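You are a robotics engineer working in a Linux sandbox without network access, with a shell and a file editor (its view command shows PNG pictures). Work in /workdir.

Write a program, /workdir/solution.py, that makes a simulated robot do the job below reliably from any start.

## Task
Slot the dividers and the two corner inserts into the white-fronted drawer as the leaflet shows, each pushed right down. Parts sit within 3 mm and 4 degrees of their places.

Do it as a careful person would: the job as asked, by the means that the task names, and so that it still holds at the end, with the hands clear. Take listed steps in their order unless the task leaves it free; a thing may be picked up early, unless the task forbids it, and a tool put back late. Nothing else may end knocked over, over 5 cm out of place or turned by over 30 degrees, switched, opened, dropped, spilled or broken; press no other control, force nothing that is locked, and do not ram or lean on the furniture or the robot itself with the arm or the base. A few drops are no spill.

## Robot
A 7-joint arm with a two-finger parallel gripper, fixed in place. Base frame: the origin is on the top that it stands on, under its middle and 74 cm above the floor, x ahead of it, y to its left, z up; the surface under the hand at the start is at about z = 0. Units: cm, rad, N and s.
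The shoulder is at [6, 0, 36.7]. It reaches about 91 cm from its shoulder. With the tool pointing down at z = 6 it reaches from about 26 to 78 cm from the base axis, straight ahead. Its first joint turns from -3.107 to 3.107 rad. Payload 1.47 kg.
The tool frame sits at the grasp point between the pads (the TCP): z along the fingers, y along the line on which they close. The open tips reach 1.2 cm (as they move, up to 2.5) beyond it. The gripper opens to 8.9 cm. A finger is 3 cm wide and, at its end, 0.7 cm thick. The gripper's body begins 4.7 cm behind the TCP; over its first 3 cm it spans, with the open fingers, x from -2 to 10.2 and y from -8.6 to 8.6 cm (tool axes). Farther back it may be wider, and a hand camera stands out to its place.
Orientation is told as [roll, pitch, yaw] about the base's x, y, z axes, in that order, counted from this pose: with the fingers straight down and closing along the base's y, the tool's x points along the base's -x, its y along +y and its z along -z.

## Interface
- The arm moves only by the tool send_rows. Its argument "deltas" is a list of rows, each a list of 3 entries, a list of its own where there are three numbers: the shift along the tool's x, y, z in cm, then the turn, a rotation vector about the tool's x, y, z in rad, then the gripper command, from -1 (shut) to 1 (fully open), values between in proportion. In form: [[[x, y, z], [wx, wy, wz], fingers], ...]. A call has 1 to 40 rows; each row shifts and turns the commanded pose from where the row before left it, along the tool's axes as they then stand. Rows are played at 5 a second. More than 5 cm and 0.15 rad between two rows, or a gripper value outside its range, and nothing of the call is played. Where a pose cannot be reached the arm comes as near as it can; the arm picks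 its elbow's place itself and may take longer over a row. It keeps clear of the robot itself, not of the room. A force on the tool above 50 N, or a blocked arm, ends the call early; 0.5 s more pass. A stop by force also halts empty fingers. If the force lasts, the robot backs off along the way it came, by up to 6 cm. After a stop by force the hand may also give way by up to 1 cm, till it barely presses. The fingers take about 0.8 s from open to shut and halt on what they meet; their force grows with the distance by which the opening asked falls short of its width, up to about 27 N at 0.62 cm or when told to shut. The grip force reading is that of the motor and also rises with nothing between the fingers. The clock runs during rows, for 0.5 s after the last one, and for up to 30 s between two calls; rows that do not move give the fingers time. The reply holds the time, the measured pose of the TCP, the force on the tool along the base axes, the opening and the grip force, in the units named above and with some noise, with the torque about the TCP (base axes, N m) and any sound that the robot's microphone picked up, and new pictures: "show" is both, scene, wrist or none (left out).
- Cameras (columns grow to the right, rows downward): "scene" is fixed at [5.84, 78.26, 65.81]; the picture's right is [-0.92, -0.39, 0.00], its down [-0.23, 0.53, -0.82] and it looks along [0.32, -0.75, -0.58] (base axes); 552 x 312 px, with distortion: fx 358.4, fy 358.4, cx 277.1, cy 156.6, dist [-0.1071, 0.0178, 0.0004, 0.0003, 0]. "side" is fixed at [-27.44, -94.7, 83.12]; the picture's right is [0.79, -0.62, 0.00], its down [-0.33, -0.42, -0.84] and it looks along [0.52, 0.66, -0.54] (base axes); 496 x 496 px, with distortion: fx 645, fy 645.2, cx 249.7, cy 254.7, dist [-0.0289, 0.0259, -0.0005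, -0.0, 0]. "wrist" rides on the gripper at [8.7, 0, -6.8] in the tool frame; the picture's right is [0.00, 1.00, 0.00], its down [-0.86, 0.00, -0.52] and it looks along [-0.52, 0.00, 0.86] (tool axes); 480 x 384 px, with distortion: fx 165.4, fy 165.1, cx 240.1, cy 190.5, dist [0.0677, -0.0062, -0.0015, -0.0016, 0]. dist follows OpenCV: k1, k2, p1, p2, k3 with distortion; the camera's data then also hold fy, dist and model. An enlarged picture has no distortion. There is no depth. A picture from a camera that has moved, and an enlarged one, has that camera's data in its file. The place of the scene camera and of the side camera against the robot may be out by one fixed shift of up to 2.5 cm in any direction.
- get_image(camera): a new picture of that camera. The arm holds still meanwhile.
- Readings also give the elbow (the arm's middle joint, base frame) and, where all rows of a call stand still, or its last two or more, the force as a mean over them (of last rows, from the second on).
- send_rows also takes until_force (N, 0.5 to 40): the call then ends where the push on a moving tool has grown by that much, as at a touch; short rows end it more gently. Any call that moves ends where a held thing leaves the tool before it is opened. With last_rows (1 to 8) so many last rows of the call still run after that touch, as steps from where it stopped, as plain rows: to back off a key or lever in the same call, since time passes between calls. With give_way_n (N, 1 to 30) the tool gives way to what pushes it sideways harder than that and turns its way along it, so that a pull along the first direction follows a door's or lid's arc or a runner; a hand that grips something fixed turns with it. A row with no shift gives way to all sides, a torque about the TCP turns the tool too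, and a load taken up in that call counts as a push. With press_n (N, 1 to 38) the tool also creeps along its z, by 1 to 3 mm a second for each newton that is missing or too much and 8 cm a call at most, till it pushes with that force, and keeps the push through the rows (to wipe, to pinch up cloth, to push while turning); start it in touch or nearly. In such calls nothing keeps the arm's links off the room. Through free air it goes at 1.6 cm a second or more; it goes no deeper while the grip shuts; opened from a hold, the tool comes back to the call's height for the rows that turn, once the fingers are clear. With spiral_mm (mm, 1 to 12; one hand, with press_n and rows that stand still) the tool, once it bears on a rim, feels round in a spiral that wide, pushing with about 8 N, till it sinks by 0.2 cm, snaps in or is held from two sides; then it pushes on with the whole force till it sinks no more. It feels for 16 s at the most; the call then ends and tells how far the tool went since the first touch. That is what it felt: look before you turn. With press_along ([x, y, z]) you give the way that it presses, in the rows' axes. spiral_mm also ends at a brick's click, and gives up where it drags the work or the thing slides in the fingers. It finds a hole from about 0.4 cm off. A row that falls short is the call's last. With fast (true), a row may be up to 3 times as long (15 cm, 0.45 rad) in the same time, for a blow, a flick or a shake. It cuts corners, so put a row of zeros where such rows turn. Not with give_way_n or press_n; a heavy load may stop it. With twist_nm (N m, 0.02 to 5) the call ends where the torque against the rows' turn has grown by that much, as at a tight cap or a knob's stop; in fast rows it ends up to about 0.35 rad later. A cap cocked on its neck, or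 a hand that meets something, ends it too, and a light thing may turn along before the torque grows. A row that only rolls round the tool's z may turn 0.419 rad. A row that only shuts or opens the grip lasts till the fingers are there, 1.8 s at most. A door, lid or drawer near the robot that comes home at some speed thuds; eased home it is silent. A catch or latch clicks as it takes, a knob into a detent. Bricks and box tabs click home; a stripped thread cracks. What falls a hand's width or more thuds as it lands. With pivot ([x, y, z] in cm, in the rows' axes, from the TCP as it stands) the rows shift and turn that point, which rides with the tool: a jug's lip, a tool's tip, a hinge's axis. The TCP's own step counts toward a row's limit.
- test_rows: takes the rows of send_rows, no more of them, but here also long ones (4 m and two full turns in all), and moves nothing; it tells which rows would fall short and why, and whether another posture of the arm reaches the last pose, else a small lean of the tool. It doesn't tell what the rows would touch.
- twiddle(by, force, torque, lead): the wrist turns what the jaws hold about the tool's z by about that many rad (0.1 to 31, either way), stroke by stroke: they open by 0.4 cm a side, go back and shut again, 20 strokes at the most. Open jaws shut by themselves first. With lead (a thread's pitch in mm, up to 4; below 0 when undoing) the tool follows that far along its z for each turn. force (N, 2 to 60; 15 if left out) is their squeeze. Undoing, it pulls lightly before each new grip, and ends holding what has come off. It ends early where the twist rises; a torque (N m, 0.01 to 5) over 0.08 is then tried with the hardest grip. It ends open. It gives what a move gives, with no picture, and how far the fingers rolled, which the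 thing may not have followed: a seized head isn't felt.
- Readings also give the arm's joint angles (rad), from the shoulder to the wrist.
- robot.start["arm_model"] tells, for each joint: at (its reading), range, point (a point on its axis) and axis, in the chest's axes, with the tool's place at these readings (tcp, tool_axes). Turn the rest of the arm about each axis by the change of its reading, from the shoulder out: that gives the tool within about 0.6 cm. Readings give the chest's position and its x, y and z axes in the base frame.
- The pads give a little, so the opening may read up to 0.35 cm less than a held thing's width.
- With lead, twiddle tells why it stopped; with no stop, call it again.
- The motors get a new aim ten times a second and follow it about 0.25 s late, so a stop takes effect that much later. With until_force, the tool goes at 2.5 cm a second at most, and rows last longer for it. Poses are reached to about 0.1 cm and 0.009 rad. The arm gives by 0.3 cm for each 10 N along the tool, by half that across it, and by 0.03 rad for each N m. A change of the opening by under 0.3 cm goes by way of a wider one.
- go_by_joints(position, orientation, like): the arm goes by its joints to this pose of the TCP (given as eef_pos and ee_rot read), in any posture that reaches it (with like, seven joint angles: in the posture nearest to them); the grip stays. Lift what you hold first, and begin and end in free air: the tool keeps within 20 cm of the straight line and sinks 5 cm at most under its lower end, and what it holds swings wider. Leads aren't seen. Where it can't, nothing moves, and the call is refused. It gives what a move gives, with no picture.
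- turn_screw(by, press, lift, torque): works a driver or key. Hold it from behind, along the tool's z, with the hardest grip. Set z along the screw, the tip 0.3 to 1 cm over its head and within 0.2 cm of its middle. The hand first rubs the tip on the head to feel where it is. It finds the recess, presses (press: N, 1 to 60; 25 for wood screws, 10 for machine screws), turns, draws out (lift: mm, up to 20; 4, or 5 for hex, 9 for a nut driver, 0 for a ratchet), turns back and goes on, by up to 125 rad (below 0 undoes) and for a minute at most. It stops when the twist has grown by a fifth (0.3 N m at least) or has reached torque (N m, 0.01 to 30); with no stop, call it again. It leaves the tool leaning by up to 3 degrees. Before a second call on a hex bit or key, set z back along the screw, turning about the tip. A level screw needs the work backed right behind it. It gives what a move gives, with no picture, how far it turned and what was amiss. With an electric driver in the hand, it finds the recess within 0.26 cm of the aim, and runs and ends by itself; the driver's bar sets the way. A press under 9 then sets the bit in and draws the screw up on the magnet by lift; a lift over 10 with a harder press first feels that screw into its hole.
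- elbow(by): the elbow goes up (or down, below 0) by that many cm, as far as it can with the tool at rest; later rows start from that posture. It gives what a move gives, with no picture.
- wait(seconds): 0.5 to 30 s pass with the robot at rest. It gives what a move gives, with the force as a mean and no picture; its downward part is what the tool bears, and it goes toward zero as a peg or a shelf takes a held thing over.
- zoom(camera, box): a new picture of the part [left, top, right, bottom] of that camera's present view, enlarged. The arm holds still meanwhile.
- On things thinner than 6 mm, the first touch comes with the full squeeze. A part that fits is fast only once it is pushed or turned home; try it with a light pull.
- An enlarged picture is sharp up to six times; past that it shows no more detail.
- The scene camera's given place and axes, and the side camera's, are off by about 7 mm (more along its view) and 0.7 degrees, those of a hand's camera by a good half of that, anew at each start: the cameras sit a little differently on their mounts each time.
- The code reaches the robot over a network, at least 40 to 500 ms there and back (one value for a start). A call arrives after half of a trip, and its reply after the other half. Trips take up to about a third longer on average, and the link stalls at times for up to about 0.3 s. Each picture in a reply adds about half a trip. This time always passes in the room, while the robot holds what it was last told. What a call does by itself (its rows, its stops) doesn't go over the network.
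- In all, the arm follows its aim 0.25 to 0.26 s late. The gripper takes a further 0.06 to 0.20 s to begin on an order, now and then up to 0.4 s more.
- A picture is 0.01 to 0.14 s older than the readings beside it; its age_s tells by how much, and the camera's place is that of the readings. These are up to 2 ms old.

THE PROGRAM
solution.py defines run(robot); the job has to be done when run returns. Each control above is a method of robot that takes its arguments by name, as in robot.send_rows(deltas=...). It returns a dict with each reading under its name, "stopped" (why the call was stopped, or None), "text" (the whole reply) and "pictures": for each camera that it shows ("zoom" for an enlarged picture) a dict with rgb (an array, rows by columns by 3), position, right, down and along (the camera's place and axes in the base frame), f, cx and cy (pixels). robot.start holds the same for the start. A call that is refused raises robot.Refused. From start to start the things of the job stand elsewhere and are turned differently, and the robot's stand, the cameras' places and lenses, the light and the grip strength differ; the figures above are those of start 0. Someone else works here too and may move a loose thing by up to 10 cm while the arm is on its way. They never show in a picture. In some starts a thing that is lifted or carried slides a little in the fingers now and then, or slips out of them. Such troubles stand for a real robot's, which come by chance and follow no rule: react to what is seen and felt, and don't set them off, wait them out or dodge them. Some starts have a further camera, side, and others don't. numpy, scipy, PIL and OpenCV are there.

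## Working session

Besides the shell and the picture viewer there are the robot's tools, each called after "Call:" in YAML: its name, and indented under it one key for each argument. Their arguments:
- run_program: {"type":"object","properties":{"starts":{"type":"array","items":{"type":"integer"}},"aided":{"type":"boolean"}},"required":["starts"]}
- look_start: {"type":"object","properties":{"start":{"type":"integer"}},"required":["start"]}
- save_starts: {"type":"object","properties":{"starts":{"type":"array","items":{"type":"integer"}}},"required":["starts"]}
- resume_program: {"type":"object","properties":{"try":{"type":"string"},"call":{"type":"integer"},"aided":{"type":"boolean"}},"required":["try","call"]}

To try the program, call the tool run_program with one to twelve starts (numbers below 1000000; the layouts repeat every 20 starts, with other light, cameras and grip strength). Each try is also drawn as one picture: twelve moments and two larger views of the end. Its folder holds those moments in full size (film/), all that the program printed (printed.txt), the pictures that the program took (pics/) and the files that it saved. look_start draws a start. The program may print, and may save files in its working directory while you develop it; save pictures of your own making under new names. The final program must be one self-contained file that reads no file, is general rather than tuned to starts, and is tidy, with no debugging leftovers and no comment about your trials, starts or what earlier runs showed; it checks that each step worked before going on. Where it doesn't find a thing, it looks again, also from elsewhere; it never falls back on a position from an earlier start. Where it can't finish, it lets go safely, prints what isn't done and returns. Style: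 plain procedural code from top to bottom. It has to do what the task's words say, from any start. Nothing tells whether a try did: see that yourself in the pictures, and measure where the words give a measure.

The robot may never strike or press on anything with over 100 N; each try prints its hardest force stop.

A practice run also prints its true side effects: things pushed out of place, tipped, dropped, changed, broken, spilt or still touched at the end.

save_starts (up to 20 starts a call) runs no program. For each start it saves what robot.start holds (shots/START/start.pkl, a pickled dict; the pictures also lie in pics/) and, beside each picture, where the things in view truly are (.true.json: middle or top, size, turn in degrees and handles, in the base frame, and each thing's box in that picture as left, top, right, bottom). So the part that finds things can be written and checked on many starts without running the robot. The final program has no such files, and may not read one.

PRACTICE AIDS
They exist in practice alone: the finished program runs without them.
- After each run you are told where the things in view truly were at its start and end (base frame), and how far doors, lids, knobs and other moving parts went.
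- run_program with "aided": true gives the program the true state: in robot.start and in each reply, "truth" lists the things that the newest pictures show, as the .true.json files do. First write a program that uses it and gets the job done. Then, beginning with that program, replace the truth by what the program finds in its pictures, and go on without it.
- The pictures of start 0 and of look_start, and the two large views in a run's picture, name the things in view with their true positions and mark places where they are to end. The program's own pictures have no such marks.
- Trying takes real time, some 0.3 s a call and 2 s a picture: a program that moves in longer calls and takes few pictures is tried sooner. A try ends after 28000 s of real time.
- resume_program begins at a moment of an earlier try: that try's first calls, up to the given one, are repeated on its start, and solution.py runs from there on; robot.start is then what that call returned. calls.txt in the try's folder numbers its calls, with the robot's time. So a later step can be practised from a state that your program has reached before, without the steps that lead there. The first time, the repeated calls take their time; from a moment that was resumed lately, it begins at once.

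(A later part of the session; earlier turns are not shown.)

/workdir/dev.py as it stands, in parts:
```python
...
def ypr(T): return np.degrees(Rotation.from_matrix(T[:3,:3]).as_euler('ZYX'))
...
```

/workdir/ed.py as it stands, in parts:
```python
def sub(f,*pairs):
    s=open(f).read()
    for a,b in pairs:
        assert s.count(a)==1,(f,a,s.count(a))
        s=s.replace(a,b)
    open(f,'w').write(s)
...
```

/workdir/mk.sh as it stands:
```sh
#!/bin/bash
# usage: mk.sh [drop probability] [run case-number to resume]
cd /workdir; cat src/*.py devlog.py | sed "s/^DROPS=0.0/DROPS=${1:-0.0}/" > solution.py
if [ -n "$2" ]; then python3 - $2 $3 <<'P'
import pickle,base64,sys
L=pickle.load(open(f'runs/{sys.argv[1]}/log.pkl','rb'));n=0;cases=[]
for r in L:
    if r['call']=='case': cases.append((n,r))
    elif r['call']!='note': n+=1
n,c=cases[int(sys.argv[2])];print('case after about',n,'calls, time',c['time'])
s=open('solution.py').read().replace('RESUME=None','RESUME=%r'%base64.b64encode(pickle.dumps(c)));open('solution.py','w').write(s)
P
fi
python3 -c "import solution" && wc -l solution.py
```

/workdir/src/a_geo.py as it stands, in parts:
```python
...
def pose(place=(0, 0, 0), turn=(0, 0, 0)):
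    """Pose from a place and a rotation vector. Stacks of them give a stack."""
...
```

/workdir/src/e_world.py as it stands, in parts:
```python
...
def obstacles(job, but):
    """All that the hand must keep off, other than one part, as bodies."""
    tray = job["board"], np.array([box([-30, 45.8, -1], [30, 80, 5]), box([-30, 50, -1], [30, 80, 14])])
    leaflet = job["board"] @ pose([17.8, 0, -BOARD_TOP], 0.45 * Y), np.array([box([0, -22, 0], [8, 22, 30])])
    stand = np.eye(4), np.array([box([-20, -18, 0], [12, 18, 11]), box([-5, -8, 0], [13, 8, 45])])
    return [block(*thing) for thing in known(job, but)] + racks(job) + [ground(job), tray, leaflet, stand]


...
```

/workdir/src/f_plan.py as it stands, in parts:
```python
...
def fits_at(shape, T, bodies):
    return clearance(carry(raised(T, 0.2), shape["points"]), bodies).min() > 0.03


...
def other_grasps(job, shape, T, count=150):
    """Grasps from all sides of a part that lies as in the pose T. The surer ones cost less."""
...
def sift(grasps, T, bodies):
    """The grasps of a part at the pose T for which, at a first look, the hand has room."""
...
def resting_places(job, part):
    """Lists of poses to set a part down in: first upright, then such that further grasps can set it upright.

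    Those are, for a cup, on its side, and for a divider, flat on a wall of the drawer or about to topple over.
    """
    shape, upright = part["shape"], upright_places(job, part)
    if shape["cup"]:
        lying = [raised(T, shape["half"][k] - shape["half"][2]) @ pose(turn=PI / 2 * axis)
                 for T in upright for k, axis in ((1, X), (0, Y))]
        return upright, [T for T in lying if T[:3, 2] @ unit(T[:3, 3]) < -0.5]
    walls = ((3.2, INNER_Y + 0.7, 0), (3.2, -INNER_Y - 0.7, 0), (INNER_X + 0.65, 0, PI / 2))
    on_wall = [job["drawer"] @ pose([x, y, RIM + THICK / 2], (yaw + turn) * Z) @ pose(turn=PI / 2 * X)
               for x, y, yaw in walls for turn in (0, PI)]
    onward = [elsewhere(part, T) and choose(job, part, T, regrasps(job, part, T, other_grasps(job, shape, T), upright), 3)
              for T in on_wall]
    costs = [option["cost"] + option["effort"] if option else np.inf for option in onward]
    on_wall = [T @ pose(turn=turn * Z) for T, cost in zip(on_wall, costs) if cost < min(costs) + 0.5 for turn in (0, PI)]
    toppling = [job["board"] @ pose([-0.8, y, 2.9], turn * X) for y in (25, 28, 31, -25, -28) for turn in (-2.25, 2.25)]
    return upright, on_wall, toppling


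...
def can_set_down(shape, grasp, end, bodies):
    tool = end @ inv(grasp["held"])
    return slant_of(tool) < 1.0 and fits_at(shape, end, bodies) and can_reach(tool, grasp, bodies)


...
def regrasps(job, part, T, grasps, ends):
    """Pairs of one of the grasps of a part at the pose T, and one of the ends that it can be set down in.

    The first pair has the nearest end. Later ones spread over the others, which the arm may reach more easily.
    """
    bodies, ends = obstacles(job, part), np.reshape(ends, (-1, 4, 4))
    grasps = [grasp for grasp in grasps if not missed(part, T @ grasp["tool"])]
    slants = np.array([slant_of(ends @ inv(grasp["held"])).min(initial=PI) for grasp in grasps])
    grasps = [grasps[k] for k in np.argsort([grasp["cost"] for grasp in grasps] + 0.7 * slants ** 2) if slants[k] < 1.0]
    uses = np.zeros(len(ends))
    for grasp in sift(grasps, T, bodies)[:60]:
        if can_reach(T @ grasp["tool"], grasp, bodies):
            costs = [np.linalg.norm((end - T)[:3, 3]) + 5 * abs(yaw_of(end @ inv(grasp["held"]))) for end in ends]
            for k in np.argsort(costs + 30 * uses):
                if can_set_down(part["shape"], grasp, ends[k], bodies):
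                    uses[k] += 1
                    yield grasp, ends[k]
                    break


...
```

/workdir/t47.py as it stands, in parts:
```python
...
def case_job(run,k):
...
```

```bash
cd /workdir && cat src/a_geo.py
```

```text
"""Fit the dividers and the corner inserts into the white-fronted drawer.

All things are found with the hand camera, by fitting models of the kit to its
pictures. Lengths are in cm. A pose is a 4 x 4 matrix. The drawer's frame has
its origin under the middle of the inside, on the board that it stands on, with
x away from the white front and z up.
"""
from functools import lru_cache
from itertools import islice

import cv2
import numpy as np
from scipy.ndimage import gaussian_filter1d, map_coordinates
from scipy.optimize import least_squares
from scipy.spatial.transform import Rotation

PI = np.pi
X, Y, Z = np.eye(3)

# The widest opening of the fingers, and heights at which the empty hand and a carried part clear all on the board.
OPEN, ALOFT, CARRY_HEIGHT = 8.9, 16.0, 10.8

# The drawer, and about how high the top of its board is.
BOARD_TOP = 0.9
INNER_X, INNER_Y, WALL, RIM, FLOOR = 12.0, 15.0, 1.3, 7.0, 0.8
FRONT_X, FRONT_Y, FRONT_TOP = -15.0, 17.5, 8.2
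PITCH_X, PITCH_Y, GROOVE, GROOVE_DEPTH = 6.0, 7.5, 0.68, 0.6

# The parts. A divider's x runs along it, away from the end that goes into the wall.
THICK, HEIGHT = 0.6, 5.5
CUP = np.array([6.8, 5.4, 6.2])
DIVIDERS = {  # length, places of the notches, edge that they open to, colour
    "lengthwise": (24.9, (-6.0, 0.0, 6.0), 1, "orange"),
    "long": (30.9, (-7.5, 0.0, 7.5), -1, "walnut"),
    "medium": (16.8, (-0.45, 7.05), -1, "walnut"),
    "short": (9.3, (3.3,), -1, "walnut"),
}

# Where along each part the fingers have room once it is in the drawer, the best place first.
HANDLES = {"lengthwise": (0.0, -4.0, 4.0), "long": (2.3, -2.3, 5.1), "medium": (1.9, -2.8, 4.7),
           "short": (-0.5, -2.0, 1.0), "teal": (0.0,), "white": (0.0,)}

# Brightness, warmth and redness, as sums of the logarithms of red, green and blue.
TONES = np.array([[1 / 3, 1 / 3, 1 / 3], [1, 0, -1], [1, -2, 1]])

# Tones against those of the board, in shade and in light: means, spreads, and how the warmth fades with brightness.
COLOURS = [
    ("orange", (0.00, 0.32, -0.028), (0.24, 0.075, 0.033), 0.1),
    ("orange", (0.41, 0.20, -0.059), (0.14, 0.055, 0.024), 0.3),
    ("walnut", (-0.47, 0.03, 0.070), (0.20, 0.065, 0.022), 0.0),
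    ("walnut", (-0.03, -0.01, 0.059), (0.16, 0.050, 0.016), 0.1),
    ("white", (0.38, -0.31, 0.000), (0.35, 0.065, 0.020), 0.1),
    ("teal", (-0.33, -0.79, -0.355), (0.33, 0.160, 0.120), 0.15),
    ("board", (-0.30, 0.00, 0.008), (0.20, 0.055, 0.016), 0.0),
    ("board", (0.10, 0.00, 0.000), (0.22, 0.035, 0.014), 0.0),
    ("maple", (0.10, 0.165, -0.105), (0.22, 0.050, 0.028), 0.0),
    ("maple", (0.48, -0.02, -0.088), (0.24, 0.055, 0.025), 0.24),
    ("other", (-0.20, -0.07, -0.040), (1.00, 0.300, 0.150), 0.0),
]

# The leaflet's steps in their order: part, x and y of its middle, turn of its x.
LEAFLET = [
    ("lengthwise", 0.0, -7.5, 0.0),
    ("lengthwise", 0.0, 0.0, 0.0),
    ("lengthwise", 0.0, 7.5, 0.0),
    ("long", 6.0, 0.0, PI / 2),
    ("medium", 0.0, 7.05, -PI / 2),
    ("medium", -6.0, -7.05, PI / 2),
    ("short", -6.0, 10.8, -PI / 2),
    ("short", 0.0, -10.8, PI / 2),
    ("teal", 9.15, -11.4, PI / 2),
    ("white", 9.15, 11.4, -PI / 2),
]


# ---------------------------------------------------------------- poses

def pose(place=(0, 0, 0), turn=(0, 0, 0)):
    """Pose from a place and a rotation vector. Stacks of them give a stack."""
    place, turn = np.broadcast_arrays(np.asarray(place, float), np.asarray(turn, float))
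    T = np.zeros(place.shape[:-1] + (4, 4))
    T[..., :3, :3] = Rotation.from_rotvec(turn.copy()).as_matrix()
    T[..., :3, 3] = place
    T[..., 3, 3] = 1
    return T


def frame(place, axes):
    """Pose from a place and three axes that may be rounded."""
    u, _, vt = np.linalg.svd(np.array(axes, float).T)
    T = pose(place)
    T[:3, :3] = u @ vt
    return T


def inv(T):
    return np.linalg.inv(T)


def carry(T, points):
    """Points given in the frame T, as seen from the frame that T is given in."""
    return np.asarray(points, float) @ np.swapaxes(T[..., :3, :3], -1, -2) + (
        T[:3, 3] if T.ndim == 2 else T[:, None, :3, 3])


def turn_of(T):
    return Rotation.from_matrix(T[:3, :3]).as_rotvec()


def unit(v):
    return v / (np.linalg.norm(v, axis=-1, keepdims=True) + 1e-12)


def raised(T, height):
    return pose(height * Z) @ T


def turned(T, turn):
    """The pose T turned where it is, by a rotation vector in the base frame."""
    return pose(T[:3, 3], turn) @ pose(-T[:3, 3]) @ T


def tilt_of(T):
    """The angle between a frame's z and the vertical."""
    return np.arccos(np.clip(T[..., 2, 2], -1, 1))


def slant_of(tool):
    """The angle between the fingers and straight down."""
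    return PI - tilt_of(tool)


def yaw_of(T):
    return np.arctan2(T[1, 0], T[0, 0])


def hand_pose(place, yaw=0.0, pitch=0.0, roll=0.0):
    """Fingers down, camera toward yaw. At a pitch of 0.54 the camera looks straight down."""
    yaw, pitch, roll = (np.multiply.outer(angle, axis) for angle, axis in ((yaw, Z), (pitch, Y), (roll, X)))
    return pose(place, yaw) @ pose(turn=PI * X) @ pose(turn=pitch) @ pose(turn=roll)


def backed(tool, distance):
    """The tool's pose drawn back along its fingers."""
    return tool @ pose(-distance * Z)


# ---------------------------------------------------------------- shapes

def edge(start, end, face=0 * Z, flank=0 * Z, bright=0 * Z):
    """An edge with, where they are known, the normals of its two faces and the way to its brighter side."""
    return np.array([start, end, face, flank, bright], float)


def sample_edges(edges, step=0.6):
    samples = []
    for a, b, *ways in edges:
        n = max(2, int(np.linalg.norm(b - a) / step))
        samples += [(a + (b - a) * (k + 0.5) / n, unit(b - a), *ways) for k in range(n)]
    return dict(zip(("points", "along", "face", "flank", "bright"), np.array(samples).transpose(1, 0, 2)))


def box(corner, other):
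    return np.minimum(corner, other), np.maximum(corner, other)


def fill_boxes(boxes, step):
    """Points spread evenly through boxes."""
    points = []
    for lo, hi in np.array(boxes, float):
        counts = np.maximum(np.rint((hi - lo) / step), 1).astype(int)
        points += [lo + (hi - lo) * (np.array(cell) + 0.5) / counts for cell in np.ndindex(*counts)]
    return np.array(points)


def cover_boxes(boxes, step):
    """Points spread over the faces of boxes."""
    points = []
    for lo, hi in boxes:
        lines = [np.linspace(a, b, 2 + int((b - a) / step)) for a, b in zip(lo, hi)]
        grid = np.stack(np.meshgrid(*lines), -1).reshape(-1, 3)
        points.append(grid[((grid == lo) | (grid == hi)).any(1)])
    return np.vstack(points)


def drawer_shape():
    a, b = INNER_X, INNER_Y
    edges = [edge([x, -16.5, FRONT_TOP], [x, 16.5, FRONT_TOP]) for x in (FRONT_X, -a - WALL)]
    edges.append(edge([a + WALL, -b, RIM], [a + WALL, b, RIM]))
    boxes = [box([FRONT_X, -FRONT_Y, 0], [-a - WALL, FRONT_Y, FRONT_TOP]), box([-a, -b, 0], [a, b, FLOOR])]
    for s in (-1, 1):
        edges.append(edge([-a, s * (b + WALL), RIM], [a, s * (b + WALL), RIM], bright=-s * Y))
        for out, run, half, span, pitch in ((s * X, Y, a, b, PITCH_Y), (s * Y, X, b, a, PITCH_X)):
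            stops = [-span - WALL, -pitch, 0, pitch, span + WALL]
            outer = (half + WALL) * out + RIM * Z
            boxes.append(box((half + GROOVE_DEPTH) * out + stops[0] * run, outer + stops[-1] * run))
            for u0, u1 in zip(stops, stops[1:]):
                boxes.append(box(half * out + (u0 + GROOVE / 2) * run, outer + (u1 - GROOVE / 2) * run))
                edges.append(edge(half * out + (max(u0, -span) + 0.8) * run + RIM * Z,
                                  half * out + (min(u1, span) - 0.8) * run + RIM * Z))
            for u in stops[1:-1]:
                for e in (-1, 1):
                    foot = half * out + (u + e * GROOVE / 2) * run
                    edges.append(edge(foot + 1.6 * Z, foot + 6.0 * Z, bright=e * run))
    return dict(sample_edges(edges), boxes=np.array(boxes), colour="maple", cup=False)


def divider_shape(length, notches, side, colour):
    a, t, h, c, n = length / 2, THICK / 2, HEIGHT / 2, 0.3, GROOVE / 2
    outline = [(a - c, h), (a, h - c), (a, c - h), (a - c, -h), (c - a, -h), (-a, c - h), (-a, h - c), (c - a, h)]
    for u in notches:
        outline += [(u - n - 0.18, h), (u - n, h - 0.4), (u - n, 0), (u + n, 0), (u + n, h - 0.4), (u + n + 0.18, h)]
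    edges = []
    for (u0, v0), (u1, v1) in zip(outline, outline[1:] + outline[:1]):
        edges.append(edge([u0, -t, side * v0], [u0, t, side * v0]))
        if np.hypot(u1 - u0, v1 - v0) > 0.75 or v0 == v1 == 0:
            out = np.array([v0 - v1, 0, side * (u1 - u0)])
            edges += [edge([u0, y, side * v0], [u1, y, side * v1], y * Y, out) for y in (-t, t)]
    stops = [-a - n, *notches, a + n]
    boxes = [box([-a, -t, 0], [a, t, -side * h])]
    boxes += [box([u0 + n, -t, 0], [u1 - n, t, side * h]) for u0, u1 in zip(stops, stops[1:])]
    return dict(sample_edges(edges, 0.5), boxes=np.array(boxes), body=fill_boxes(boxes, 1.6),
                half=np.array([a, t, h]), colour=colour, cup=False)


def cup_shape(colour):
    """An insert: a cup with round corners that is narrower at its foot."""
    a, b, h = CUP / 2
    wall, taper = 0.25, 0.27
    edges, boxes = [], [box([0.4 - a, 0.4 - b, -h], [a - 0.4, b - 0.4, wall - h])]
    for out, run, half, span in ((X, Y, a, b), (-X, Y, a, b), (Y, X, b, a), (-Y, X, b, a)):
        for inset, z, flank, bright in ((0, h, out, 0 * Z), (wall, h, -out, out), (taper, -h, out, 0 * Z)):
            middle, reach = (half - inset) * out + z * Z, (span - inset - 0.55) * run
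            edges.append(edge(middle - reach, middle + reach, z * Z, flank, bright))
        beside = np.cross(Z, out)
        corner = (half - 0.13) * out + (span - 0.13) * beside
        edges.append(edge(corner + h * Z, corner - taper * (out + beside) - h * Z, out, beside))
        for inset, z in ((0.1, h), (0.3, -h)):
            reach = (span - inset - 0.3) * run
            boxes.append(box((half - inset) * out - reach, (half - inset - 0.15) * out + reach + z * Z))
    return dict(sample_edges(edges, 0.4), boxes=np.array(boxes), body=fill_boxes(boxes, 2.2),
                half=CUP / 2, colour=colour, cup=True)


SHAPES = {name: divider_shape(*sizes) for name, sizes in DIVIDERS.items()}
SHAPES.update(drawer=drawer_shape(), teal=cup_shape("teal"), white=cup_shape("white"))


def tip_reach(opening):
    """How far the fingertips stand beyond the TCP."""
    return np.sqrt(5.5 ** 2 - (opening / 2 - 0.9) ** 2) - 3.0


def hand_boxes(opening):
    """The wrist, the gripper, its camera, its knuckles and its fingers as boxes in the tool's frame."""
    y, z = opening / 2, tip_reach(opening)
    swing = 0.45 + np.arcsin((y - 0.9) / 5.5)
    out = 3.6 + 5.6 * np.sin(swing)
    boxes = [([-4.2, -5.8, -30.0], [4.2, 5.8, -9.0]), ([-2.2, -5.4, -9.0], [2.2, 5.4, -4.7]),
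             ([6.9, -1.6, -10.5], [11.8, 1.6, -6.2]), ([-1.1, -out, -9.0], [1.1, out, 5.6 * np.cos(swing) - 8.6])]
    for lo, hi in (([-1.55, y, z - 4.0], [1.55, y + 0.72, z]), ([-0.95, y, z - 4.0], [0.95, y + 1.3, z - 1.1]),
                   ([-1.6, y, z - 5.0], [1.6, y + 1.8, z - 3.9]), ([-1.6, y, z - 8.0], [1.6, y + 4.1, z - 5.0])):
        boxes += [(lo, hi), ([lo[0], -hi[1], lo[2]], [hi[0], -lo[1], hi[2]])]
    return np.array(boxes, float)


@lru_cache
def hand_points(opening):
    boxes = hand_boxes(opening)
    return np.vstack([cover_boxes(boxes[:1], 2.0), cover_boxes(boxes[1:4], 1.0), cover_boxes(boxes[4:], 0.75)])


def clearance(points, bodies, far=1.0):
    """About how far each point is from the bodies (pose, boxes), up to far. It is below 0 inside them."""
    flat = points.reshape(-1, 3)
    gap, (x, y, z) = np.full(len(flat), far), flat.T.copy()
    for T, boxes in bodies:
        lo, hi = boxes[:, 0].min(0), boxes[:, 1].max(0)
        middle, reach = carry(T, (lo + hi) / 2), np.abs(T[:3, :3]) @ ((hi - lo) / 2 + far)
        near = np.flatnonzero((z < middle[2] + reach[2]) & (abs(y - middle[1]) < reach[1]) & (abs(x - middle[0]) < reach[0]))
        if len(near):
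            local = carry(inv(T), flat[near]).T.copy()
            gaps = [np.maximum(lo[:, None] - local, local - hi[:, None]).max(0) for lo, hi in boxes]
            gap[near] = np.minimum(gap[near], np.min(gaps, 0))
    return gap.reshape(points.shape[:-1])


def ray_entry(eye, rays, T, boxes, shrink=0.0):
    """At what multiple of each ray it first enters one of the boxes of a body at T (inf if never)."""
    start = carry(inv(T), eye)
    rays = rays @ T[:3, :3]
    rays = np.where(np.abs(rays) < 1e-9, 1e-9, rays)

    def span(lo, hi, some):
        t0, t1 = (lo + shrink - start) / some, (hi - shrink - start) / some
        return np.minimum(t0, t1).max(1), np.maximum(t0, t1).min(1)

    near, far = span(boxes[:, 0].min(0), boxes[:, 1].max(0), rays)
    index = np.flatnonzero((near < far) & (far > 0))
    first = np.full(len(rays), np.inf)
    for lo, hi in boxes:
        near, far = span(lo, hi, rays[index])
        first[index] = np.where((near < far) & (near > 0), np.minimum(first[index], near), first[index])
    return first
```

```bash
cd /workdir && cat src/b_see.py src/c_find.py; cat t47.py t48.py s1.sh s2.sh ed.py
```

```text
# ---------------------------------------------------------------- pictures

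def tool_of(reply):
    turn = Rotation.from_euler("xyz", reply["ee_rot"]).as_rotvec()
    return pose(reply["eef_pos"], turn) @ pose(turn=PI * Y)


def make_view(picture, reply, mount):
    """A hand camera picture with its geometry. mount corrects the camera's given pose."""
    given = frame(picture["position"], [picture["right"], picture["down"], picture["along"]])
    image = np.asarray(picture["rgb"], np.float32)
    return dict(image=image[:len(image) // 2 * 2, :len(image[0]) // 2 * 2], given=given, camera=given @ mount,
                tool=tool_of(reply), opening=reply["opening"],
                f=np.array([picture["f"], picture.get("fy", picture["f"])]),
                centre=np.array([picture["cx"], picture["cy"]]), dist=picture.get("dist", np.zeros(5)))


def project(view, points, camera=None):
    """Pixels and depths of points in the base frame."""
    camera = view["camera"] if camera is None else camera
    q = (points - camera[:3, 3]) @ camera[:3, :3]
    depth = np.maximum(q[..., 2], 1e-3)
    x, y = q[..., 0] / depth, q[..., 1] / depth
    k1, k2, p1, p2, _ = view["dist"]
    r2 = np.minimum(x * x + y * y, 5)
    gain = 1 + k1 * r2 + k2 * r2 * r2
    flat = np.stack([x * gain + 2 * p1 * x * y + p2 * (r2 + 2 * x * x),
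                     y * gain + p1 * (r2 + 2 * y * y) + 2 * p2 * x * y], -1)
    return flat * view["f"] + view["centre"], depth


def in_sight(view, points, bodies):
    """Which points are hidden neither by the bodies (pose, boxes) nor by the hand."""
    eye = view["camera"][:3, 3]
    seen = ray_entry(eye, points - eye, view["tool"], hand_boxes(view["opening"]), -0.1) > 1
    for T, boxes in bodies:
        seen &= ray_entry(eye, points - eye, T, boxes, 0.04) > 1
    return seen


def shows(view, shape, T, stride=1):
    """Which of a shape's edge points face this camera. A cup's round edges show only as outlines."""
    rays = (view["camera"][:3, 3] - T[..., :3, 3])[..., None, :] @ T[..., :3, :3] - shape["points"][::stride]
    face, flank = ((rays * shape[key][::stride]).sum(-1) >= 0 for key in ("face", "flank"))
    return face != flank if shape["cup"] else face | flank


def find_edges(view, shape, T, bodies, reach):
    """Look for the shape's edges up to reach pixels from where the pose T puts them.

    Gives the numbers of the edge points in sight, the pixels found for them, the
    edges' normals in the picture and their strengths (0 where there is none).
    """
    points = carry(T, shape["points"])
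    pixels, depth = project(view, points)
    along = project(view, points + 0.01 * shape["along"] @ T[:3, :3].T)[0] - pixels
    height, width = view["image"].shape[:2]
    usable = (depth > 1) & np.all((pixels > reach + 3) & (pixels < np.array([width, height]) - reach - 4), 1)
    usable &= np.linalg.norm(along, axis=1) * depth / view["f"][0] > 0.003
    index = np.flatnonzero(usable & shows(view, shape, T))
    index = index[in_sight(view, points[index], bodies + [(T, shape["boxes"])])]
    pixels, along = pixels[index], unit(along[index])
    normal = along[:, ::-1] * [-1, 1]
    toward = project(view, points[index] + 0.01 * shape["bright"][index] @ T[:3, :3].T)[0] - pixels
    sign = np.sign((toward * normal).sum(1))[:, None]
    steps = np.arange(-reach - 1, reach + 1.01, 0.25)
    spots = (pixels[:, None, None] + steps[:, None] * normal[:, None, None]
             + np.array([-1, 0, 1])[:, None, None] * along[:, None, None])
    profile = np.stack([map_coordinates(view["image"][..., c], [spots[..., 1], spots[..., 0]], order=1).mean(1)
                        for c in range(3)], -1)
    slope = 4 * gaussian_filter1d(profile, 2.5, axis=1, order=1)[:, 3:-3]
    slope /= 20 + profile.mean((1, 2), keepdims=True)
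    steps = steps[3:-3]
    size = np.sqrt((slope ** 2).mean(2))
    size = np.where(sign * slope.sum(2) < 0, 0, size)
    peak = (size[:, 1:-1] >= size[:, :-2]) & (size[:, 1:-1] > size[:, 2:])
    k = 1 + np.argmax(peak * size[:, 1:-1] / (1 + (steps[1:-1] / reach) ** 2), 1)
    a, b, c = (size[np.arange(len(k)), k + d] for d in (-1, 0, 1))
    offset = steps[k] + 0.125 * (a - c) / np.minimum(a - 2 * b + c, -1e-9)
    return index, pixels + offset[:, None] * normal, normal, b * peak.any(1)


def fit_pose(views, shape, T, slack, bodies, reaches, mount_slack=None):
    """Move a shape from the pose T till its edges lie on those in the views.

    slack tells how far it may shift and turn along its own axes. With
    mount_slack the camera's mount is fitted too. Gives the pose and the share
    of the edges in sight that were matched.
    """
    slack = np.concatenate([slack, np.zeros(6) if mount_slack is None else mount_slack])
    free = slack > 0
    start, cameras, x, share = T, [view["camera"] for view in views], np.zeros(12), 0.0

    def unpack(values):
        x[free] = values
        return start @ pose(x[:3], x[3:6]), pose(x[6:9], x[9:])

    def misses(values):
        body, mount = unpack(values)
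        points = carry(body, shape["points"])
        return np.concatenate([((project(view, points[index], camera @ mount)[0] - pixels) * normal).sum(1) * weight
                               for view, camera, (index, pixels, normal, weight) in zip(views, cameras, found)]
                              + [0.3 * values / slack[free]])

    for reach in reaches:
        found = [find_edges(view, shape, T, bodies, reach) for view in views]
        found = [(index, pixels, normal, np.clip(size / 0.04 - 0.25, 0, 1)) for index, pixels, normal, size in found]
        result = least_squares(misses, x[free], loss="cauchy", f_scale=0.2 * reach, x_scale=slack[free], max_nfev=25)
        T, mount = unpack(result.x)
        for view, camera in zip(views, cameras):
            view["camera"] = camera @ mount
        weights = np.concatenate([weight for _, _, _, weight in found])
        share = np.sum((np.abs(result.fun[:len(weights)]) < 0.7 * weights) & (weights > 0.2)) / (len(weights) + 10)
    return T, share


def depth_map(view, T, boxes, shrink=0.0):
    """The depth of a body at every second pixel of a view (inf where it isn't seen)."""
    height, width = view["image"].shape[:2]
    if "rays" not in view:
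        pixels = np.stack(np.meshgrid(np.arange(0.5, width, 2), np.arange(0.5, height, 2)), -1).reshape(-1, 1, 2)
        flat = cv2.undistortPoints((pixels - view["centre"]) / view["f"], np.eye(3), np.array(view["dist"], float))
        view["rays"] = np.insert(flat[:, 0], 2, 1, axis=1)
    camera = view["camera"]
    return ray_entry(camera[:3, 3], view["rays"] @ camera[:3, :3].T, T, boxes, shrink).reshape(height // 2, width // 2)


# ---------------------------------------------------------------- searching

def edge_maps(view):
    """How much of an edge there is near each pixel, for eight directions of its normal."""
    if "edges" not in view:
        image = cv2.GaussianBlur(view["image"], (0, 0), 0.7)
        image = image / 8, 20 + image.mean(2, keepdims=True)
        gx, gy = (cv2.Sobel(image[0], cv2.CV_32F, 1 - k, k) / image[1] for k in (0, 1))
        size = np.array([np.sqrt(((np.cos(a) * gx + np.sin(a) * gy) ** 2).mean(2)) for a in np.arange(8) * PI / 8],
                        np.float32)
        size = np.maximum(size - 1.3 * np.roll(size, 4, 0), 0)
        view["edges"] = np.array([cv2.GaussianBlur(s * s / (s * s + 0.02 ** 2), (0, 0), 1.0) for s in size])
    return view["edges"]


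def pixel_index(view, pixels, depth):
    """Rows and columns of the pixels, and whether they are in the picture."""
    height, width = view["image"].shape[:2]
    columns, rows = np.rint(np.clip(pixels[..., 0], -1, width)), np.rint(np.clip(pixels[..., 1], -1, height))
    inside = (columns >= 0) & (columns < width) & (rows >= 0) & (rows < height) & (depth > 1)
    return (rows * inside).astype(int), (columns * inside).astype(int), inside


def edge_evidence(view, points, ahead):
    """Edge strength at points, for edges that run toward the points ahead."""
    pixels, depth = project(view, points)
    along = project(view, ahead)[0] - pixels
    direction = np.rint(np.arctan2(along[..., 0], -along[..., 1]) * 8 / PI).astype(int) % 8
    rows, columns, inside = pixel_index(view, pixels, depth)
    return edge_maps(view)[direction, rows, columns] * inside


def best_apart(poses, values, count):
    """The numbers of the best poses, leaving out those that are much like a better one."""
    order = np.argsort(-values)[:20 * count]
    cells = np.rint(np.concatenate([poses[order, :3, 3] / 1.5, 3 * poses[order, :3, 0], 2 * poses[order, :3, 1]], 1))
    return order[np.sort(np.unique(cells, axis=0, return_index=True)[1])[:count]]


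def climb(score, poses, slack, counts, rng):
    """Improve poses by random steps that shrink, keeping fewer of them each round. The best comes first."""
    values = score(poses)
    for n, count in enumerate(counts):
        best = best_apart(poses, values, count)
        poses, values = poses[best], values[best]
        copies = max(4, 600 // len(poses))
        steps = rng.normal(size=(len(poses) * copies, 6)) * slack * 0.8 ** n
        steps *= rng.random(steps.shape) < 0.6
        tries = np.repeat(poses, copies, 0) @ pose(steps[:, :3], steps[:, 3:])
        results = score(tries).reshape(-1, copies)
        better = results.max(1) > values
        winners = np.arange(len(poses)) * copies + results.argmax(1)
        poses[better], values[better] = tries[winners[better]], results.max(1)[better]
    return poses[np.argsort(-values)]


def search_drawer(view, rng):
    """The best pose for the drawer in one picture from above, and the share of its edges found."""
    shape = SHAPES["drawer"]
    points = shape["points"][::7]
    ahead = points + 0.1 * shape["along"][::7]

    def score(poses):
        return np.concatenate([edge_evidence(view, carry(some, points), carry(some, ahead)).mean(1)
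                               for some in np.array_split(poses, 1 + len(poses) // 4000)])

    x, y = view["tool"][:2, 3]
    x, y, yaw = (grid.ravel() for grid in np.meshgrid(x + np.arange(-12, 12, 0.7), y + np.arange(-30, 30, 0.7),
                                                      np.arange(-0.6, 0.61, 0.05)))
    poses = pose(np.stack([x, y, np.full_like(x, BOARD_TOP)], 1), np.outer(yaw, Z))
    best = climb(score, poses, [0.4, 0.4, 0.4, 0, 0, 0.02], [300, 200, 100, 50, 20, 10], rng)[0]
    return fit_pose([view], shape, best, [1, 1, 1, 0.02, 0.02, 0.05], [], [4, 3, 2])


def tones_of(view):
    """The tones at every second pixel of a view. Also notes the depth of the hand there."""
    view["hand"] = depth_map(view, view["tool"], hand_boxes(view["opening"]), -0.15)
    image = cv2.resize(view["image"], None, fx=0.5, fy=0.5, interpolation=cv2.INTER_AREA)
    return cv2.medianBlur((np.log(image + 16) @ TONES.T).astype(np.float32), 3)


def board_tones(views, drawer):
    """The tones that the board has in this light."""
    board, samples = np.array([box([-17, -43, -1], [15, 43, 0])]), []
    for view in views:
        tones, hidden = tones_of(view), depth_map(view, drawer, SHAPES["drawer"]["boxes"], -0.3)
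        samples.append(tones[depth_map(view, drawer, board) < np.minimum(view["hand"], hidden)])
    return np.median(np.vstack(samples), 0)


def colour_odds(view, light):
    """For each colour, how much every second pixel speaks for it (up to 1) or against it (down to -1.5)."""
    if "odds" not in view:
        tones, likely = tones_of(view) - light, {}
        for name, mean, spread, fade in COLOURS:
            miss = tones - mean
            miss[..., 1] += fade * miss[..., 0]
            likely[name] = likely.get(name, 0) + (1 + ((miss / spread) ** 2).sum(2) / 6) ** -4.5 / np.prod(spread)
        total = sum(likely.values())
        view["odds"] = {name: np.clip(0.5 * np.log(p / (total - p + 1e-9) + 1e-9) + 0.3, -1.5, 1)
                        for name, p in likely.items()}
    return view["odds"]


def backdrop(job, view, part):
    """What a view tells about a part, beyond the other things that are known.

    Gives the evidence for its colour, how far an edge may count as the part's, and the depth of those things.
    The room around the board has the colours of wood too, so there they count for little.
    """
    colour = part["shape"]["colour"]
    odds = colour_odds(view, job["light"])[colour].copy()
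    trust = np.clip(1 + 0.45 * cv2.dilate(odds, np.ones((3, 3))), 0, 1)
    if not part["shape"]["cup"]:
        around = np.isinf(depth_map(view, job["board"], np.array([box([-23, -47, 0], [19, 46, 5])])))
        odds[around] = np.minimum(odds[around], 0.2)
    depth = view["hand"]
    cache = view.setdefault("depths", {})
    for T, shape in known(job, part):
        key = T.tobytes()
        if key not in cache:
            cache[key] = depth_map(view, T, shape["boxes"], -0.1)
        if shape["colour"] == colour:
            odds[np.isfinite(cache[key])] = np.minimum(odds[np.isfinite(cache[key])], 0)
        depth = np.minimum(depth, cache[key])
    return odds, trust, depth


def colour_evidence(view, odds, known_depth, points):
    """Colour evidence at points (0 where they are hidden), and whether they are in sight."""
    pixels, depth = project(view, points)
    rows, columns, inside = pixel_index(view, pixels, depth)
    seen = inside & (depth < known_depth[rows // 2, columns // 2] + 0.4)
    return odds[rows // 2, columns // 2] * seen, seen


def part_score(views, backdrops, shape, poses, stride):
    """How well the colours and edges in the views bear out each of the poses of a part (about 1 at best)."""
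    points = shape["points"][::stride]
    body, ahead = carry(poses, shape["body"]), carry(poses, points + 0.1 * shape["along"][::stride])
    points = carry(poses, points)
    colours = edges = 0
    for view, (odds, trust, depth) in zip(views, backdrops):
        colours += np.array(colour_evidence(view, odds, depth, body))
        weight, seen = colour_evidence(view, trust, depth, points)
        seen &= shows(view, shape, poses, stride)
        edges += np.array([(weight * edge_evidence(view, points, ahead) - 0.25) * seen, seen])
    return 0.6 * (colours[0] / (colours[1] + 1)).mean(1) + 2 * (edges[0] / (edges[1] + 1)).mean(1)


def unrest(gaps):
    """How unlikely poses are, by the gaps between their points and all else: they float, or they cut into things."""
    return 0.15 * np.maximum(gaps.min(1) - 0.7, 0) + 2 * (gaps < -0.2).mean(1)


def search_part(job, views, part, upright):
    """The few poses of a part that the views bear out best, with the known things set aside."""
    rng, shape = job["rng"], part["shape"]
    backdrops = [backdrop(job, view, part) for view in views]
    corner, cell = job["board"][:3, 3] - [22, 47, BOARD_TOP + 0.7], 0.7
    grid = corner + cell * (np.stack(np.indices((66, 133, 24)), -1) + 0.5)
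    votes, sights = sum(np.array(colour_evidence(view, odds, depth, grid))
                        for view, (odds, _, depth) in zip(views, backdrops))
    gaps = clearance(grid, solids(known(job, part)) + racks(job) + [ground(job)], 3.0)
    votes = np.where(gaps < -0.3, -1, votes / (sights + 1))

    def sample(field, poses, points, order):
        return map_coordinates(field, np.moveaxis((carry(poses, points) - corner) / cell - 0.5, -1, 0), order=order, mode="nearest")

    def rough_score(poses):
        afloat = np.maximum(sample(gaps, poses, shape["body"], 0).min(1) - 1.3, 0)
        return 0.6 * sample(votes, poses, shape["body"], 0).mean(1) - 0.15 * afloat

    def score(poses):
        return part_score(views, backdrops, shape, poses, 5) - unrest(sample(gaps, poses, shape["points"][::3], 1))

    count = 40000 if upright else 120000
    weights = np.maximum(votes.ravel(), 0.001) ** 2
    spots = grid.reshape(-1, 3)[rng.choice(votes.size, count, p=weights / weights.sum())]
    poses = pose(spots, np.outer(rng.uniform(-PI, PI, count), Z))
    if upright:
        poses[:, 2, 3] = job["board"][2, 3] + shape["half"][2]
    else:
        quarters = np.array([0 * X, X, -X, 2 * X, Y, -Y])[rng.integers(6, size=count)] * PI / 2
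        poses = poses @ pose(turn=rng.normal(size=(count, 3)) * [0.6, 0.3, 0] * rng.random((count, 1))) @ pose(turn=quarters)
    poses = poses[best_apart(poses, np.concatenate([rough_score(some) for some in np.split(poses, 10)]), 1500)]

    turn = 0.7 / shape["half"][0]
    slack = [0.7, 0.4, 0, 0, 0, turn] if upright else [0.7, 0.6, 0.6, 0.2, turn, turn]
    counts = [200, 100, 50, 25, 12, 6] if upright else [500, 300, 200, 150, 100, 50, 25, 12, 6]
    return climb(score, poses, slack, counts, rng)
# replay planning for a logged case: t47.py RUN_startN caseNo
from dev import *
def case_job(run,k):
    cache=f'/tmp/{run}.cases'
    if not os.path.exists(cache):
        L=pickle.load(open(f'runs/{run}/log.pkl','rb'));out=[];last=None
        for r in L:
            if 'joint angles' in r: last={k:v for k,v in r.items() if k not in('pictures','truth')}
            if r['call']=='case': out.append((r,last))
        pickle.dump(out,open(cache,'wb'))
    c,last=pickle.load(open(cache,'rb'))[k]
    s=pickle.load(open('shots/0/start.pkl','rb'))
    job=dict(reply=last,aim=tool_of(last),arm=arm_model(s),board=c['board'],drawer=c['drawer'],rng=np.random.default_rng(0),shunned=[],parts=[dict(p,shape=SHAPES[p['kind']]) for p in c['parts']])
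    part=job['parts'][c['index']];part['pose']=c['T'];return job,part
def show(job,part):
    t0=time.time();P=resting_places(job,part);G=other_grasps(job,part['shape'],part['pose'])
    print('==',part['kind'],part['pose'][:3,3].round(1),ypr(part['pose']).round(),'places',[len(p) for p in P],round(time.time()-t0,1))
    o=choose(job,part,part['pose'],insertions(job,part)) or plan_regrasp(job,part,part['pose'],G,P)
    if o:
        t=part['pose']@o['tool'];e=o['end']@inv(o['held'])
        print('  grasp',o['tool'][:3,3].round(1),o['width'],o['opening'],'slant',np.degrees(PI-tilt_of(t)).round(),'yaw',ypr(t)[0].round(),'-> end',o['end'][:3,3].round(1),ypr(o['end']).round(),'slant',np.degrees(PI-tilt_of(e)).round(),'cost',round(o['effort'],2))
    else:
        print('  twin',handier_twin(job,part) is not None);o=plan_shove(job,part,G,P);print('  shove',o and {k:((v[:3,3].round(1),ypr(v).round()) if k=='tool' else v) for k,v in o.items()})
    print('  time',round(time.time()-t0,1))
if __name__=='__main__':
    for k in sys.argv[2:]: show(*case_job(sys.argv[1],int(k)))
from t47 import *
job,part=case_job('026_start63',13);T=part['pose'];print(T[:3,3],ypr(T))
P=resting_places(job,part);G=other_grasps(job,part['shape'],T);print([len(p) for p in P],len(G),len(part['misses']))
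bodies=obstacles(job,part)
S=sift(G,T,bodies);print('sifted',len(S))
for e in P[2]: print(e[:3,3].round(1),ypr(e).round(),fits_at(part['shape'],e,bodies),sum(slant_of(e@inv(g['held']))<1 for g in S), sum(can_set_down(part['shape'],g,e,bodies) for g in S[::max(1,len(S)//60)]))
for grasp,end in islice(regrasps(job,part,T,G,P[2]),10):
    plans=carry_plans(part['shape'],grasp,T,end);t=T@grasp['tool']
    print(grasp['tool'][:3,3].round(1),ypr(t).round(),end[:3,3].round(1),ypr(end).round(),ypr(end@inv(grasp['held'])).round(),round(plan_route(job,hover_over(t),plans)[2],2))
#!/bin/bash
# summary of notable events: s1.sh RUN
for d in runs/$1_start*; do echo "== ${d#runs/}"; grep -E "LOST|EMPTY|BLOCKED|STUCK|REGRASP|SHOVE|shoved|set down|SHORT|WON|search|VERDICT|DROP|Error|! (send|go_)" $d/log.txt | sed 's/stopped in row//; s/the commanded pose is now.*\[\] //' | cut -c1-${2:-170} | awk '!s[substr($0,1,12)]++ || s[substr($0,1,12)]<='${3:-3}; done
#!/bin/bash
# condensed log: s2.sh RUN_startN
grep -vE "^found|^  confirm|^  drawer|^  in hand|^overview|^  down|the held thing left" runs/$1/log.txt | sed 's/stopped in row//; s/true yaw/ty/; s/ypr //; s/\.7999999999999998/.8/; s/  */ /g' | cut -c1-${2:-150}
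def sub(f,*pairs):
    s=open(f).read()
    for a,b in pairs:
        assert s.count(a)==1,(f,a,s.count(a))
        s=s.replace(a,b)
    open(f,'w').write(s)
def cut(f,a,b,new):
    s=open(f).read();i=s.index(a);j=s.index(b,i) if b else len(s)
    open(f,'w').write(s[:i]+new+s[j:])
```

```bash
cd /workdir && cat dev.py | head -30; sed -i 's/costs + 30 \* uses/costs + 100 * uses/' src/f_plan.py && ./mk.sh && OMP_NUM_THREADS=1 timeout 500 python3 t48.py && OMP_NUM_THREADS=1 timeout 300 python3 t47.py 026_start63 13
```

```text
import numpy as np,pickle,cv2,glob,os,time,sys
for f in sorted(glob.glob('/workdir/src/[a-z]_*.py')): exec(compile(open(f).read(),f,'exec'))
from mont import mont
np.set_printoptions(precision=3,suppress=True,linewidth=190)
def rgb_of(v): return v['image'].astype(np.uint8)
def canvas(v,scale=2): return cv2.resize(np.ascontiguousarray(rgb_of(v)[:,:,::-1]),None,fx=scale,fy=scale,interpolation=cv2.INTER_CUBIC)
def dots(im,uv,scale,col,r=12):
    for u in uv:
        if np.abs(u).max()<2000: cv2.circle(im,tuple(np.round(((u+0.5)*scale-0.5)*16).astype(int)),r,col,-1,cv2.LINE_AA,4)
def draw(im,v,shape,T,bodies=[],col=(0,255,0),scale=2):
    P=carry(T,shape['points']);uv,z=project(v,P);ok=(z>1)&in_sight(v,P,bodies+[(T,shape['boxes'])]);dots(im,uv[ok],scale,col)
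def draw_boxes(im,v,T,boxes,col=(255,0,255),scale=2):
    for lo,hi in boxes:
        c=np.array([[a,b,d] for a in (lo[0],hi[0]) for b in (lo[1],hi[1]) for d in (lo[2],hi[2])])
        for i in range(8):
            for k in (1,2,4):
                if not i&k:
                    uv,z=project(v,carry(T,np.linspace(c[i],c[i|k],25)));dots(im,uv[z>0.7],scale,col,9)
def things(r):
    t=r.get('truth') or [];return t['things'] if isinstance(t,dict) else t
def load(d): return pickle.load(open(f'/workdir/runs/{d}/survey.pkl','rb'))
def ypr(T): return np.degrees(Rotation.from_matrix(T[:3,:3]).as_euler('ZYX'))
KIND={'lengthwise divider':'lengthwise','long cross divider':'long','medium cross divider':'medium','short cross divider':'short'}
def true_parts(r,yc):
    out=[]
    for t in things(r):
        if t['name'] in KIND: out.append((KIND[t['name']],pose(t['centre'],np.radians(t['yaw'])*Z),t))
        if t['name']=='corner insert': out.append(('white' if t['centre'][1]>yc else 'teal',pose(t['centre'],np.radians(t['yaw'])*Z),t))
    return out
def load_log(d,limit=9):
1817 solution.py
[ 44.222 -46.279   3.768] [-179.708   -0.561  178.854]
[16, 2, 10] 2242 5
sifted 1805
[33.5 12.   3.9] [   0.    0. -129.] True 779 0
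[33.5 12.   3.9] [  0.   0. 129.] True 779 4
[33.5 15.   3.9] [   0.    0. -129.] True 779 0
[33.5 15.   3.9] [  0.   0. 129.] True 779 0
[33.5 18.   3.9] [   0.    0. -129.] True 779 11
[33.5 18.   3.9] [  0.   0. 129.] True 779 0
[ 33.5 -38.    3.9] [   0.    0. -129.] True 779 17
[ 33.5 -38.    3.9] [  0.   0. 129.] True 779 0
[ 33.5 -41.    3.9] [   0.    0. -129.] True 779 16
[ 33.5 -41.    3.9] [  0.   0. 129.] True 779 0
[-0.3  0.  -2.9] [-180.   -1.  180.] [ 33.5 -41.    3.9] [   0.    0. -129.] [   0.    0. -129.] 6.06
[-0.7  0.  -2.3] [   0.    0. -179.] [ 33.5 -38.    3.9] [   0.    0. -129.] [-180.   -0.  129.] 6.7
[-0.6  0.  -2.5] [-180.   -1.  179.] [ 33.5 -41.    3.9] [   0.    0. -129.] [   0.    0. -129.] 4.29
[-0.9 -0.  -2.4] [-180.   -1.  179.] [ 33.5 -38.    3.9] [   0.    0. -129.] [   0.    0. -129.] 5.39
[-0.5  0.  -2.4] [   0.    0. -180.] [ 33.5 -41.    3.9] [   0.    0. -129.] [-180.   -0.  129.] 7.13
[-0.8  0.  -2.5] [   0.    0. -179.] [ 33.5 -38.    3.9] [   0.    0. -129.] [-180.   -0.  129.] 6.53
[-1.5 -0.  -2.3] [-180.   -0.  179.] [ 33.5 -41.    3.9] [   0.    0. -129.] [   0.    0. -129.] 5.95
[-1.6  0.  -2.6] [   0.    0. -179.] [ 33.5 -38.    3.9] [   0.    0. -129.] [-180.   -0.  129.] 7.63
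[-1.7 -0.  -3. ] [-180.   -1.  179.] [ 33.5 -41.    3.9] [   0.    0. -129.] [   0.    0. -129.] 6.02
[-1.3  0.  -2.5] [-180.   -1.  180.] [ 33.5 -38.    3.9] [   0.    0. -129.] [   0.    0. -129.] 6.45
== short [ 44.2 -46.3   3.8] [-180.   -1.  179.] places [16, 2, 10] 8.1
  twin False
  shove {'tool': (array([ 51.1, -46.3,   4.2]), array([  90.,    0., -169.])), 'shift': array([-2.7  , -0.003,  0.   ]), 'drag': False}
  time 43.5
```

```bash
cd /workdir && cat > t50.py <<'E'
from t47 import *
job,part=case_job('026_start63',13);T=part['pose'];print(T[:3,3],ypr(T),job['board'][:3,3])
for p in job['parts']: print(p['kind'],p['pose'][:3,3].round(1),None if p['home'] is None else p['home'][:3,3].round(1),p['fitted'])
G=other_grasps(job,part['shape'],T)
bodies=obstacles(job,part)
S=sift(G,T,bodies);S.sort(key=lambda g:g['cost']);S=S[:60]
for x in (-0.8,6,-7):
  for y in (25,28,31,34,37,40,-25,-28,-31,-34,-37,-40):
    e=job['board']@pose([x,y,2.9],-np.sign(y)*2.25*X)
    print(x,y,fits_at(part['shape'],e,bodies),sum(can_set_down(part['shape'],g,e,bodies) for g in S))
E
OMP_NUM_THREADS=1 timeout 500 python3 t50.py
```

```text
[ 44.222 -46.279   3.768] [-179.708   -0.561  178.854] [ 34.304 -13.004   0.955]
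lengthwise [ 34.3 -20.5   4.5] [33.5  9.8  3.7] True
lengthwise [34.3 -5.5  4.5] [33.5 20.2  3.7] True
lengthwise [ 34.3 -13.    4.5] [33.5 15.   3.7] True
long [ 40.3 -13.    4.5] [ 33.5 -35.8   3.7] True
medium [ 28.3 -20.1   4.5] [ 26.7 -46.2   3.7] True
medium [34.3 -6.   4.5] [ 26.7 -41.    3.7] True
short [28.3 -2.2  4.5] [ 44.  -41.    3.7] True
short [ 44.2 -46.3   3.8] [ 44.  -46.2   3.7] False
teal [ 41.2 -53.1   4.1] [ 41.2 -53.1   4.1] False
white [38.3 25.6  4.1] [38.3 25.6  4.1] False
-0.8 25 True 0
-0.8 28 True 0
-0.8 31 True 0
-0.8 34 False 0
-0.8 37 False 0
-0.8 40 False 0
-0.8 -25 True 0
-0.8 -28 True 0
-0.8 -31 True 0
-0.8 -34 True 52
-0.8 -37 False 0
-0.8 -40 False 0
6 25 True 0
6 28 True 0
6 31 True 0
6 34 False 0
6 37 False 0
6 40 False 0
6 -25 True 0
6 -28 True 0
6 -31 True 0
6 -34 True 52
6 -37 False 0
6 -40 False 0
-7 25 True 0
-7 28 True 0
-7 31 True 0
-7 34 True 49
-7 37 True 60
-7 40 True 58
-7 -25 True 0
-7 -28 True 0
-7 -31 True 0
-7 -34 True 50
-7 -37 True 60
-7 -40 True 60
```

```bash
cd /workdir && python3 - <<'E'
from ed import *
sub('src/f_plan.py',('''    toppling = [job["board"] @ pose([-0.8, y, 2.9], turn * X) for y in (25, 28, 31, -25, -28) for turn in (-2.25, 2.25)]
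''','''    toppling = [job["board"] @ pose([x, side * y, 2.9], side * turn * X) for side in (-1, 1)
                for x, y, turn in ((-0.8, 25, 2.25), (-0.8, 28, 2.25), (-0.8, 34, -2.25), (-7, 34, -2.25), (-7, 37, -2.25))]
'''))
E
./mk.sh && OMP_NUM_THREADS=1 timeout 300 python3 t47.py 026_start63 13; ./mk.sh 0 026_start63 13; sed -n '1,400p' runs/026_start63/calls.txt | tail -3; grep -c . runs/026_start63/calls.txt
```

```text
1818 solution.py
== short [ 44.2 -46.3   3.8] [-180.   -1.  179.] places [16, 2, 10] 8.9
  grasp [-0.1  0.  -3. ] 0.6 3.4 slant 1.0 yaw 0.0 -> end [ 33.5 -47.    3.9] [  0.   0. 129.] slant 51.0 cost 0.11
  time 10.4
case after about 678 calls, time 1540.5
1818 solution.py
398 906.6 s zoom
399 938.2 s go_by_joints
400 939.8 s go_by_joints
1205
```

```bash
cd /workdir && grep -n -B12 -A22 "meet the robot" runs/026_start60/log.txt | cut -c1-260 | head -90; grep -l "meet the robot" runs/02[2-6]*/log.txt
```

```text
63-  hover 0.45 535.0 slant 0.0 grasp [1.9  0.   2.05] 0.6 1.7999999999999998 to [28.38 -4.99  4.48]
64-  confirm 5 0.39 0.66 at [ 26.7 -26.    3.7] ypr [0 0 0] err [ 0.04  0.02 -0.02] true yaw 0 tilt 0
65-     DROP at row 16 of 30
66-     ! send_rows 553.7 [26.65, -24.12, 15.56] F [-0.4, -0.2, 0.8] op 0.0 the held thing left the tool; the commanded pose is now the measured o [] ['heard: thud']
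67-  LOST 0.0 [26.65, -24.12, 15.56] 553.7
68-medium 553.7
69-  search 0 0.73 0.72 at [ 26.6 -26.    4.7] ypr [73  0  0] err [-0.    0.   -0.04] true yaw 73 tilt 0 595.2
70-  hover 0.2 627.3 slant 0.0 grasp [-2.8   0.    2.05] 0.6 1.7999999999999998 to [28.38 -4.99  4.48]
71-     ! elbow 643.5 [28.44, -7.77, 15.77] F [0.4, -0.3, -1.3] op 0.61  ['row 1'] []
72-  drawer [ 0.02 -0.07] -0.19 0.79
73-  in hand at [28.4 -5.  13.7] ypr [90  0  0] err [ 0.04 -0.03 -0.03] true yaw 90 tilt 0
74-  sink 5 0.16 [-0.02, -0.01, 0.01]
75:     ! send_rows 654.2 [28.26, -7.78, 11.13] F [-0.3, -0.7, -0.1] op 0.61  ["row 1 (row 1: the arm would meet the robot's body; short by 0.3 cm and 0.0 rad)"] []
76-  sink 8 0.09 [-0.06, -0.04, -0.04]
77:     ! send_rows 663.9 [28.34, -7.5, 11.0] F [0.0, 0.4, -0.2] op 0.03  ["row 1 (row 1: the arm would meet the robot's body; short by 0.7 cm and 0.0 rad)"] []
78:     ! send_rows 665.0 [28.34, -7.51, 11.0] F [0.7, -1.2, 0.3] op 0.03  ["row 1 (row 1: the arm would meet the robot's body; short by 0.4 cm and 0.0 rad)"] []
79:     ! send_rows 666.0 [28.34, -7.51, 11.0] F [0.2, 0.0, -0.4] op 0.03  ["row 1 (row 1: the arm would meet the robot's body; short by 0.4 cm and 0.0 rad)"] []
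80:     ! send_rows 667.0 [28.34, -7.51, 11.0] F [0.0, 0.0, -0.2] op 0.03  ["row 1 (row 1: the arm would meet the robot's body; short by 0.4 cm and 0.0 rad)"] []
81:     ! send_rows 668.1 [28.34, -7.51, 11.0] F [0.5, 0.0, -1.3] op 0.03  ["row 1 (row 1: the arm would meet the robot's body; short by 2.3 cm and 0.0 rad)"] []
82-  pressed 1.35 668.1
83-medium 668.1
84:     ! send_rows 669.2 [28.36, -7.4, 11.3] F [-1.1, 0.6, -0.3] op 0.03  ["row 1 (row 1: the arm would meet the robot's body; short by 3.0 cm and 0.0 rad)"] []
85-  search 0 0.43 0.76 at [28.4 -5.   4.5] ypr [90  0  0] err [0.02 0.02 0.04] true yaw 90 tilt 0 717.4
86-     ! refused [28.38 -3.14 16.65] [-2.37  1.07  1.98  2.99 -1.09  1.13 -0.95] [-2.29  0.98  2.12  2.71 -0.87  1.28 -0.27] it found no way there; nothing moved
87-  pressed -0.02 771.0
88-short 771.0
89-  confirm 1 0.38 0.76 at [ 44.1 -26.    3.7] ypr [0 0 0] err [ 0.05 -0.03 -0.02] true yaw 0 tilt 0
90-  hover 0.39 785.2 slant 0.0 grasp [-0.5   0.    2.05] 0.6 1.7999999999999998 to [28.43 12.81  4.48]
91-  confirm 2 0.39 0.66 at [ 44.1 -26.    3.7] ypr [0 0 0] err [ 0.06  0.02 -0.02] true yaw 0 tilt 0
92-     ! elbow 805.8 [28.23, 13.42, 15.72] F [-0.2, -0.4, -0.1] op 0.6  ['row 1'] []
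93-  drawer [-0.01  0.04] 0.03 0.68
94-  in hand at [28.2 13.  13.7] ypr [-90   0   0] err [-0.07 -0.07  0.01] true yaw -90 tilt 0
95-  sink 5 1.39 [0.0, -0.05, -0.02]
96-  sink 2.5 -0.11 [-0.03, -0.01, -0.01]
97-  sink 8 0.11 [-0.04, 0.03, 0.05]
98-  pressed -0.03 836.1
99-short 836.1
100-  confirm 1 0.45 0.77 at [ 44.  -31.2   3.7] ypr [0 0 0] err [ 0.02  0.   -0.02] true yaw 0 tilt 0
101-  hover 0.12 853.7 slant 0.0 grasp [1.   0.   2.05] 0.6 1.7999999999999998 to [34.4  -8.77  4.48]
102-  confirm 2 0.33 0.65 at [ 44.  -31.2   3.7] ypr [0 0 0] err [ 0.03  0.03 -0.02] true yaw 0 tilt 0
103-  drawer [ 0.05 -0.  ] -0.16 0.76
104-  in hand at [34.3 -8.8 13.4] ypr [90  0  0] err [0.04 0.01 0.04] true yaw 90 tilt 0
105-  sink 2.5 0.13 [0.01, 0.03, -0.04]
106-  sink 4 0.1 [0.03, 0.02, -0.08]
runs/022_start41/log.txt
runs/026_start60/log.txt
```

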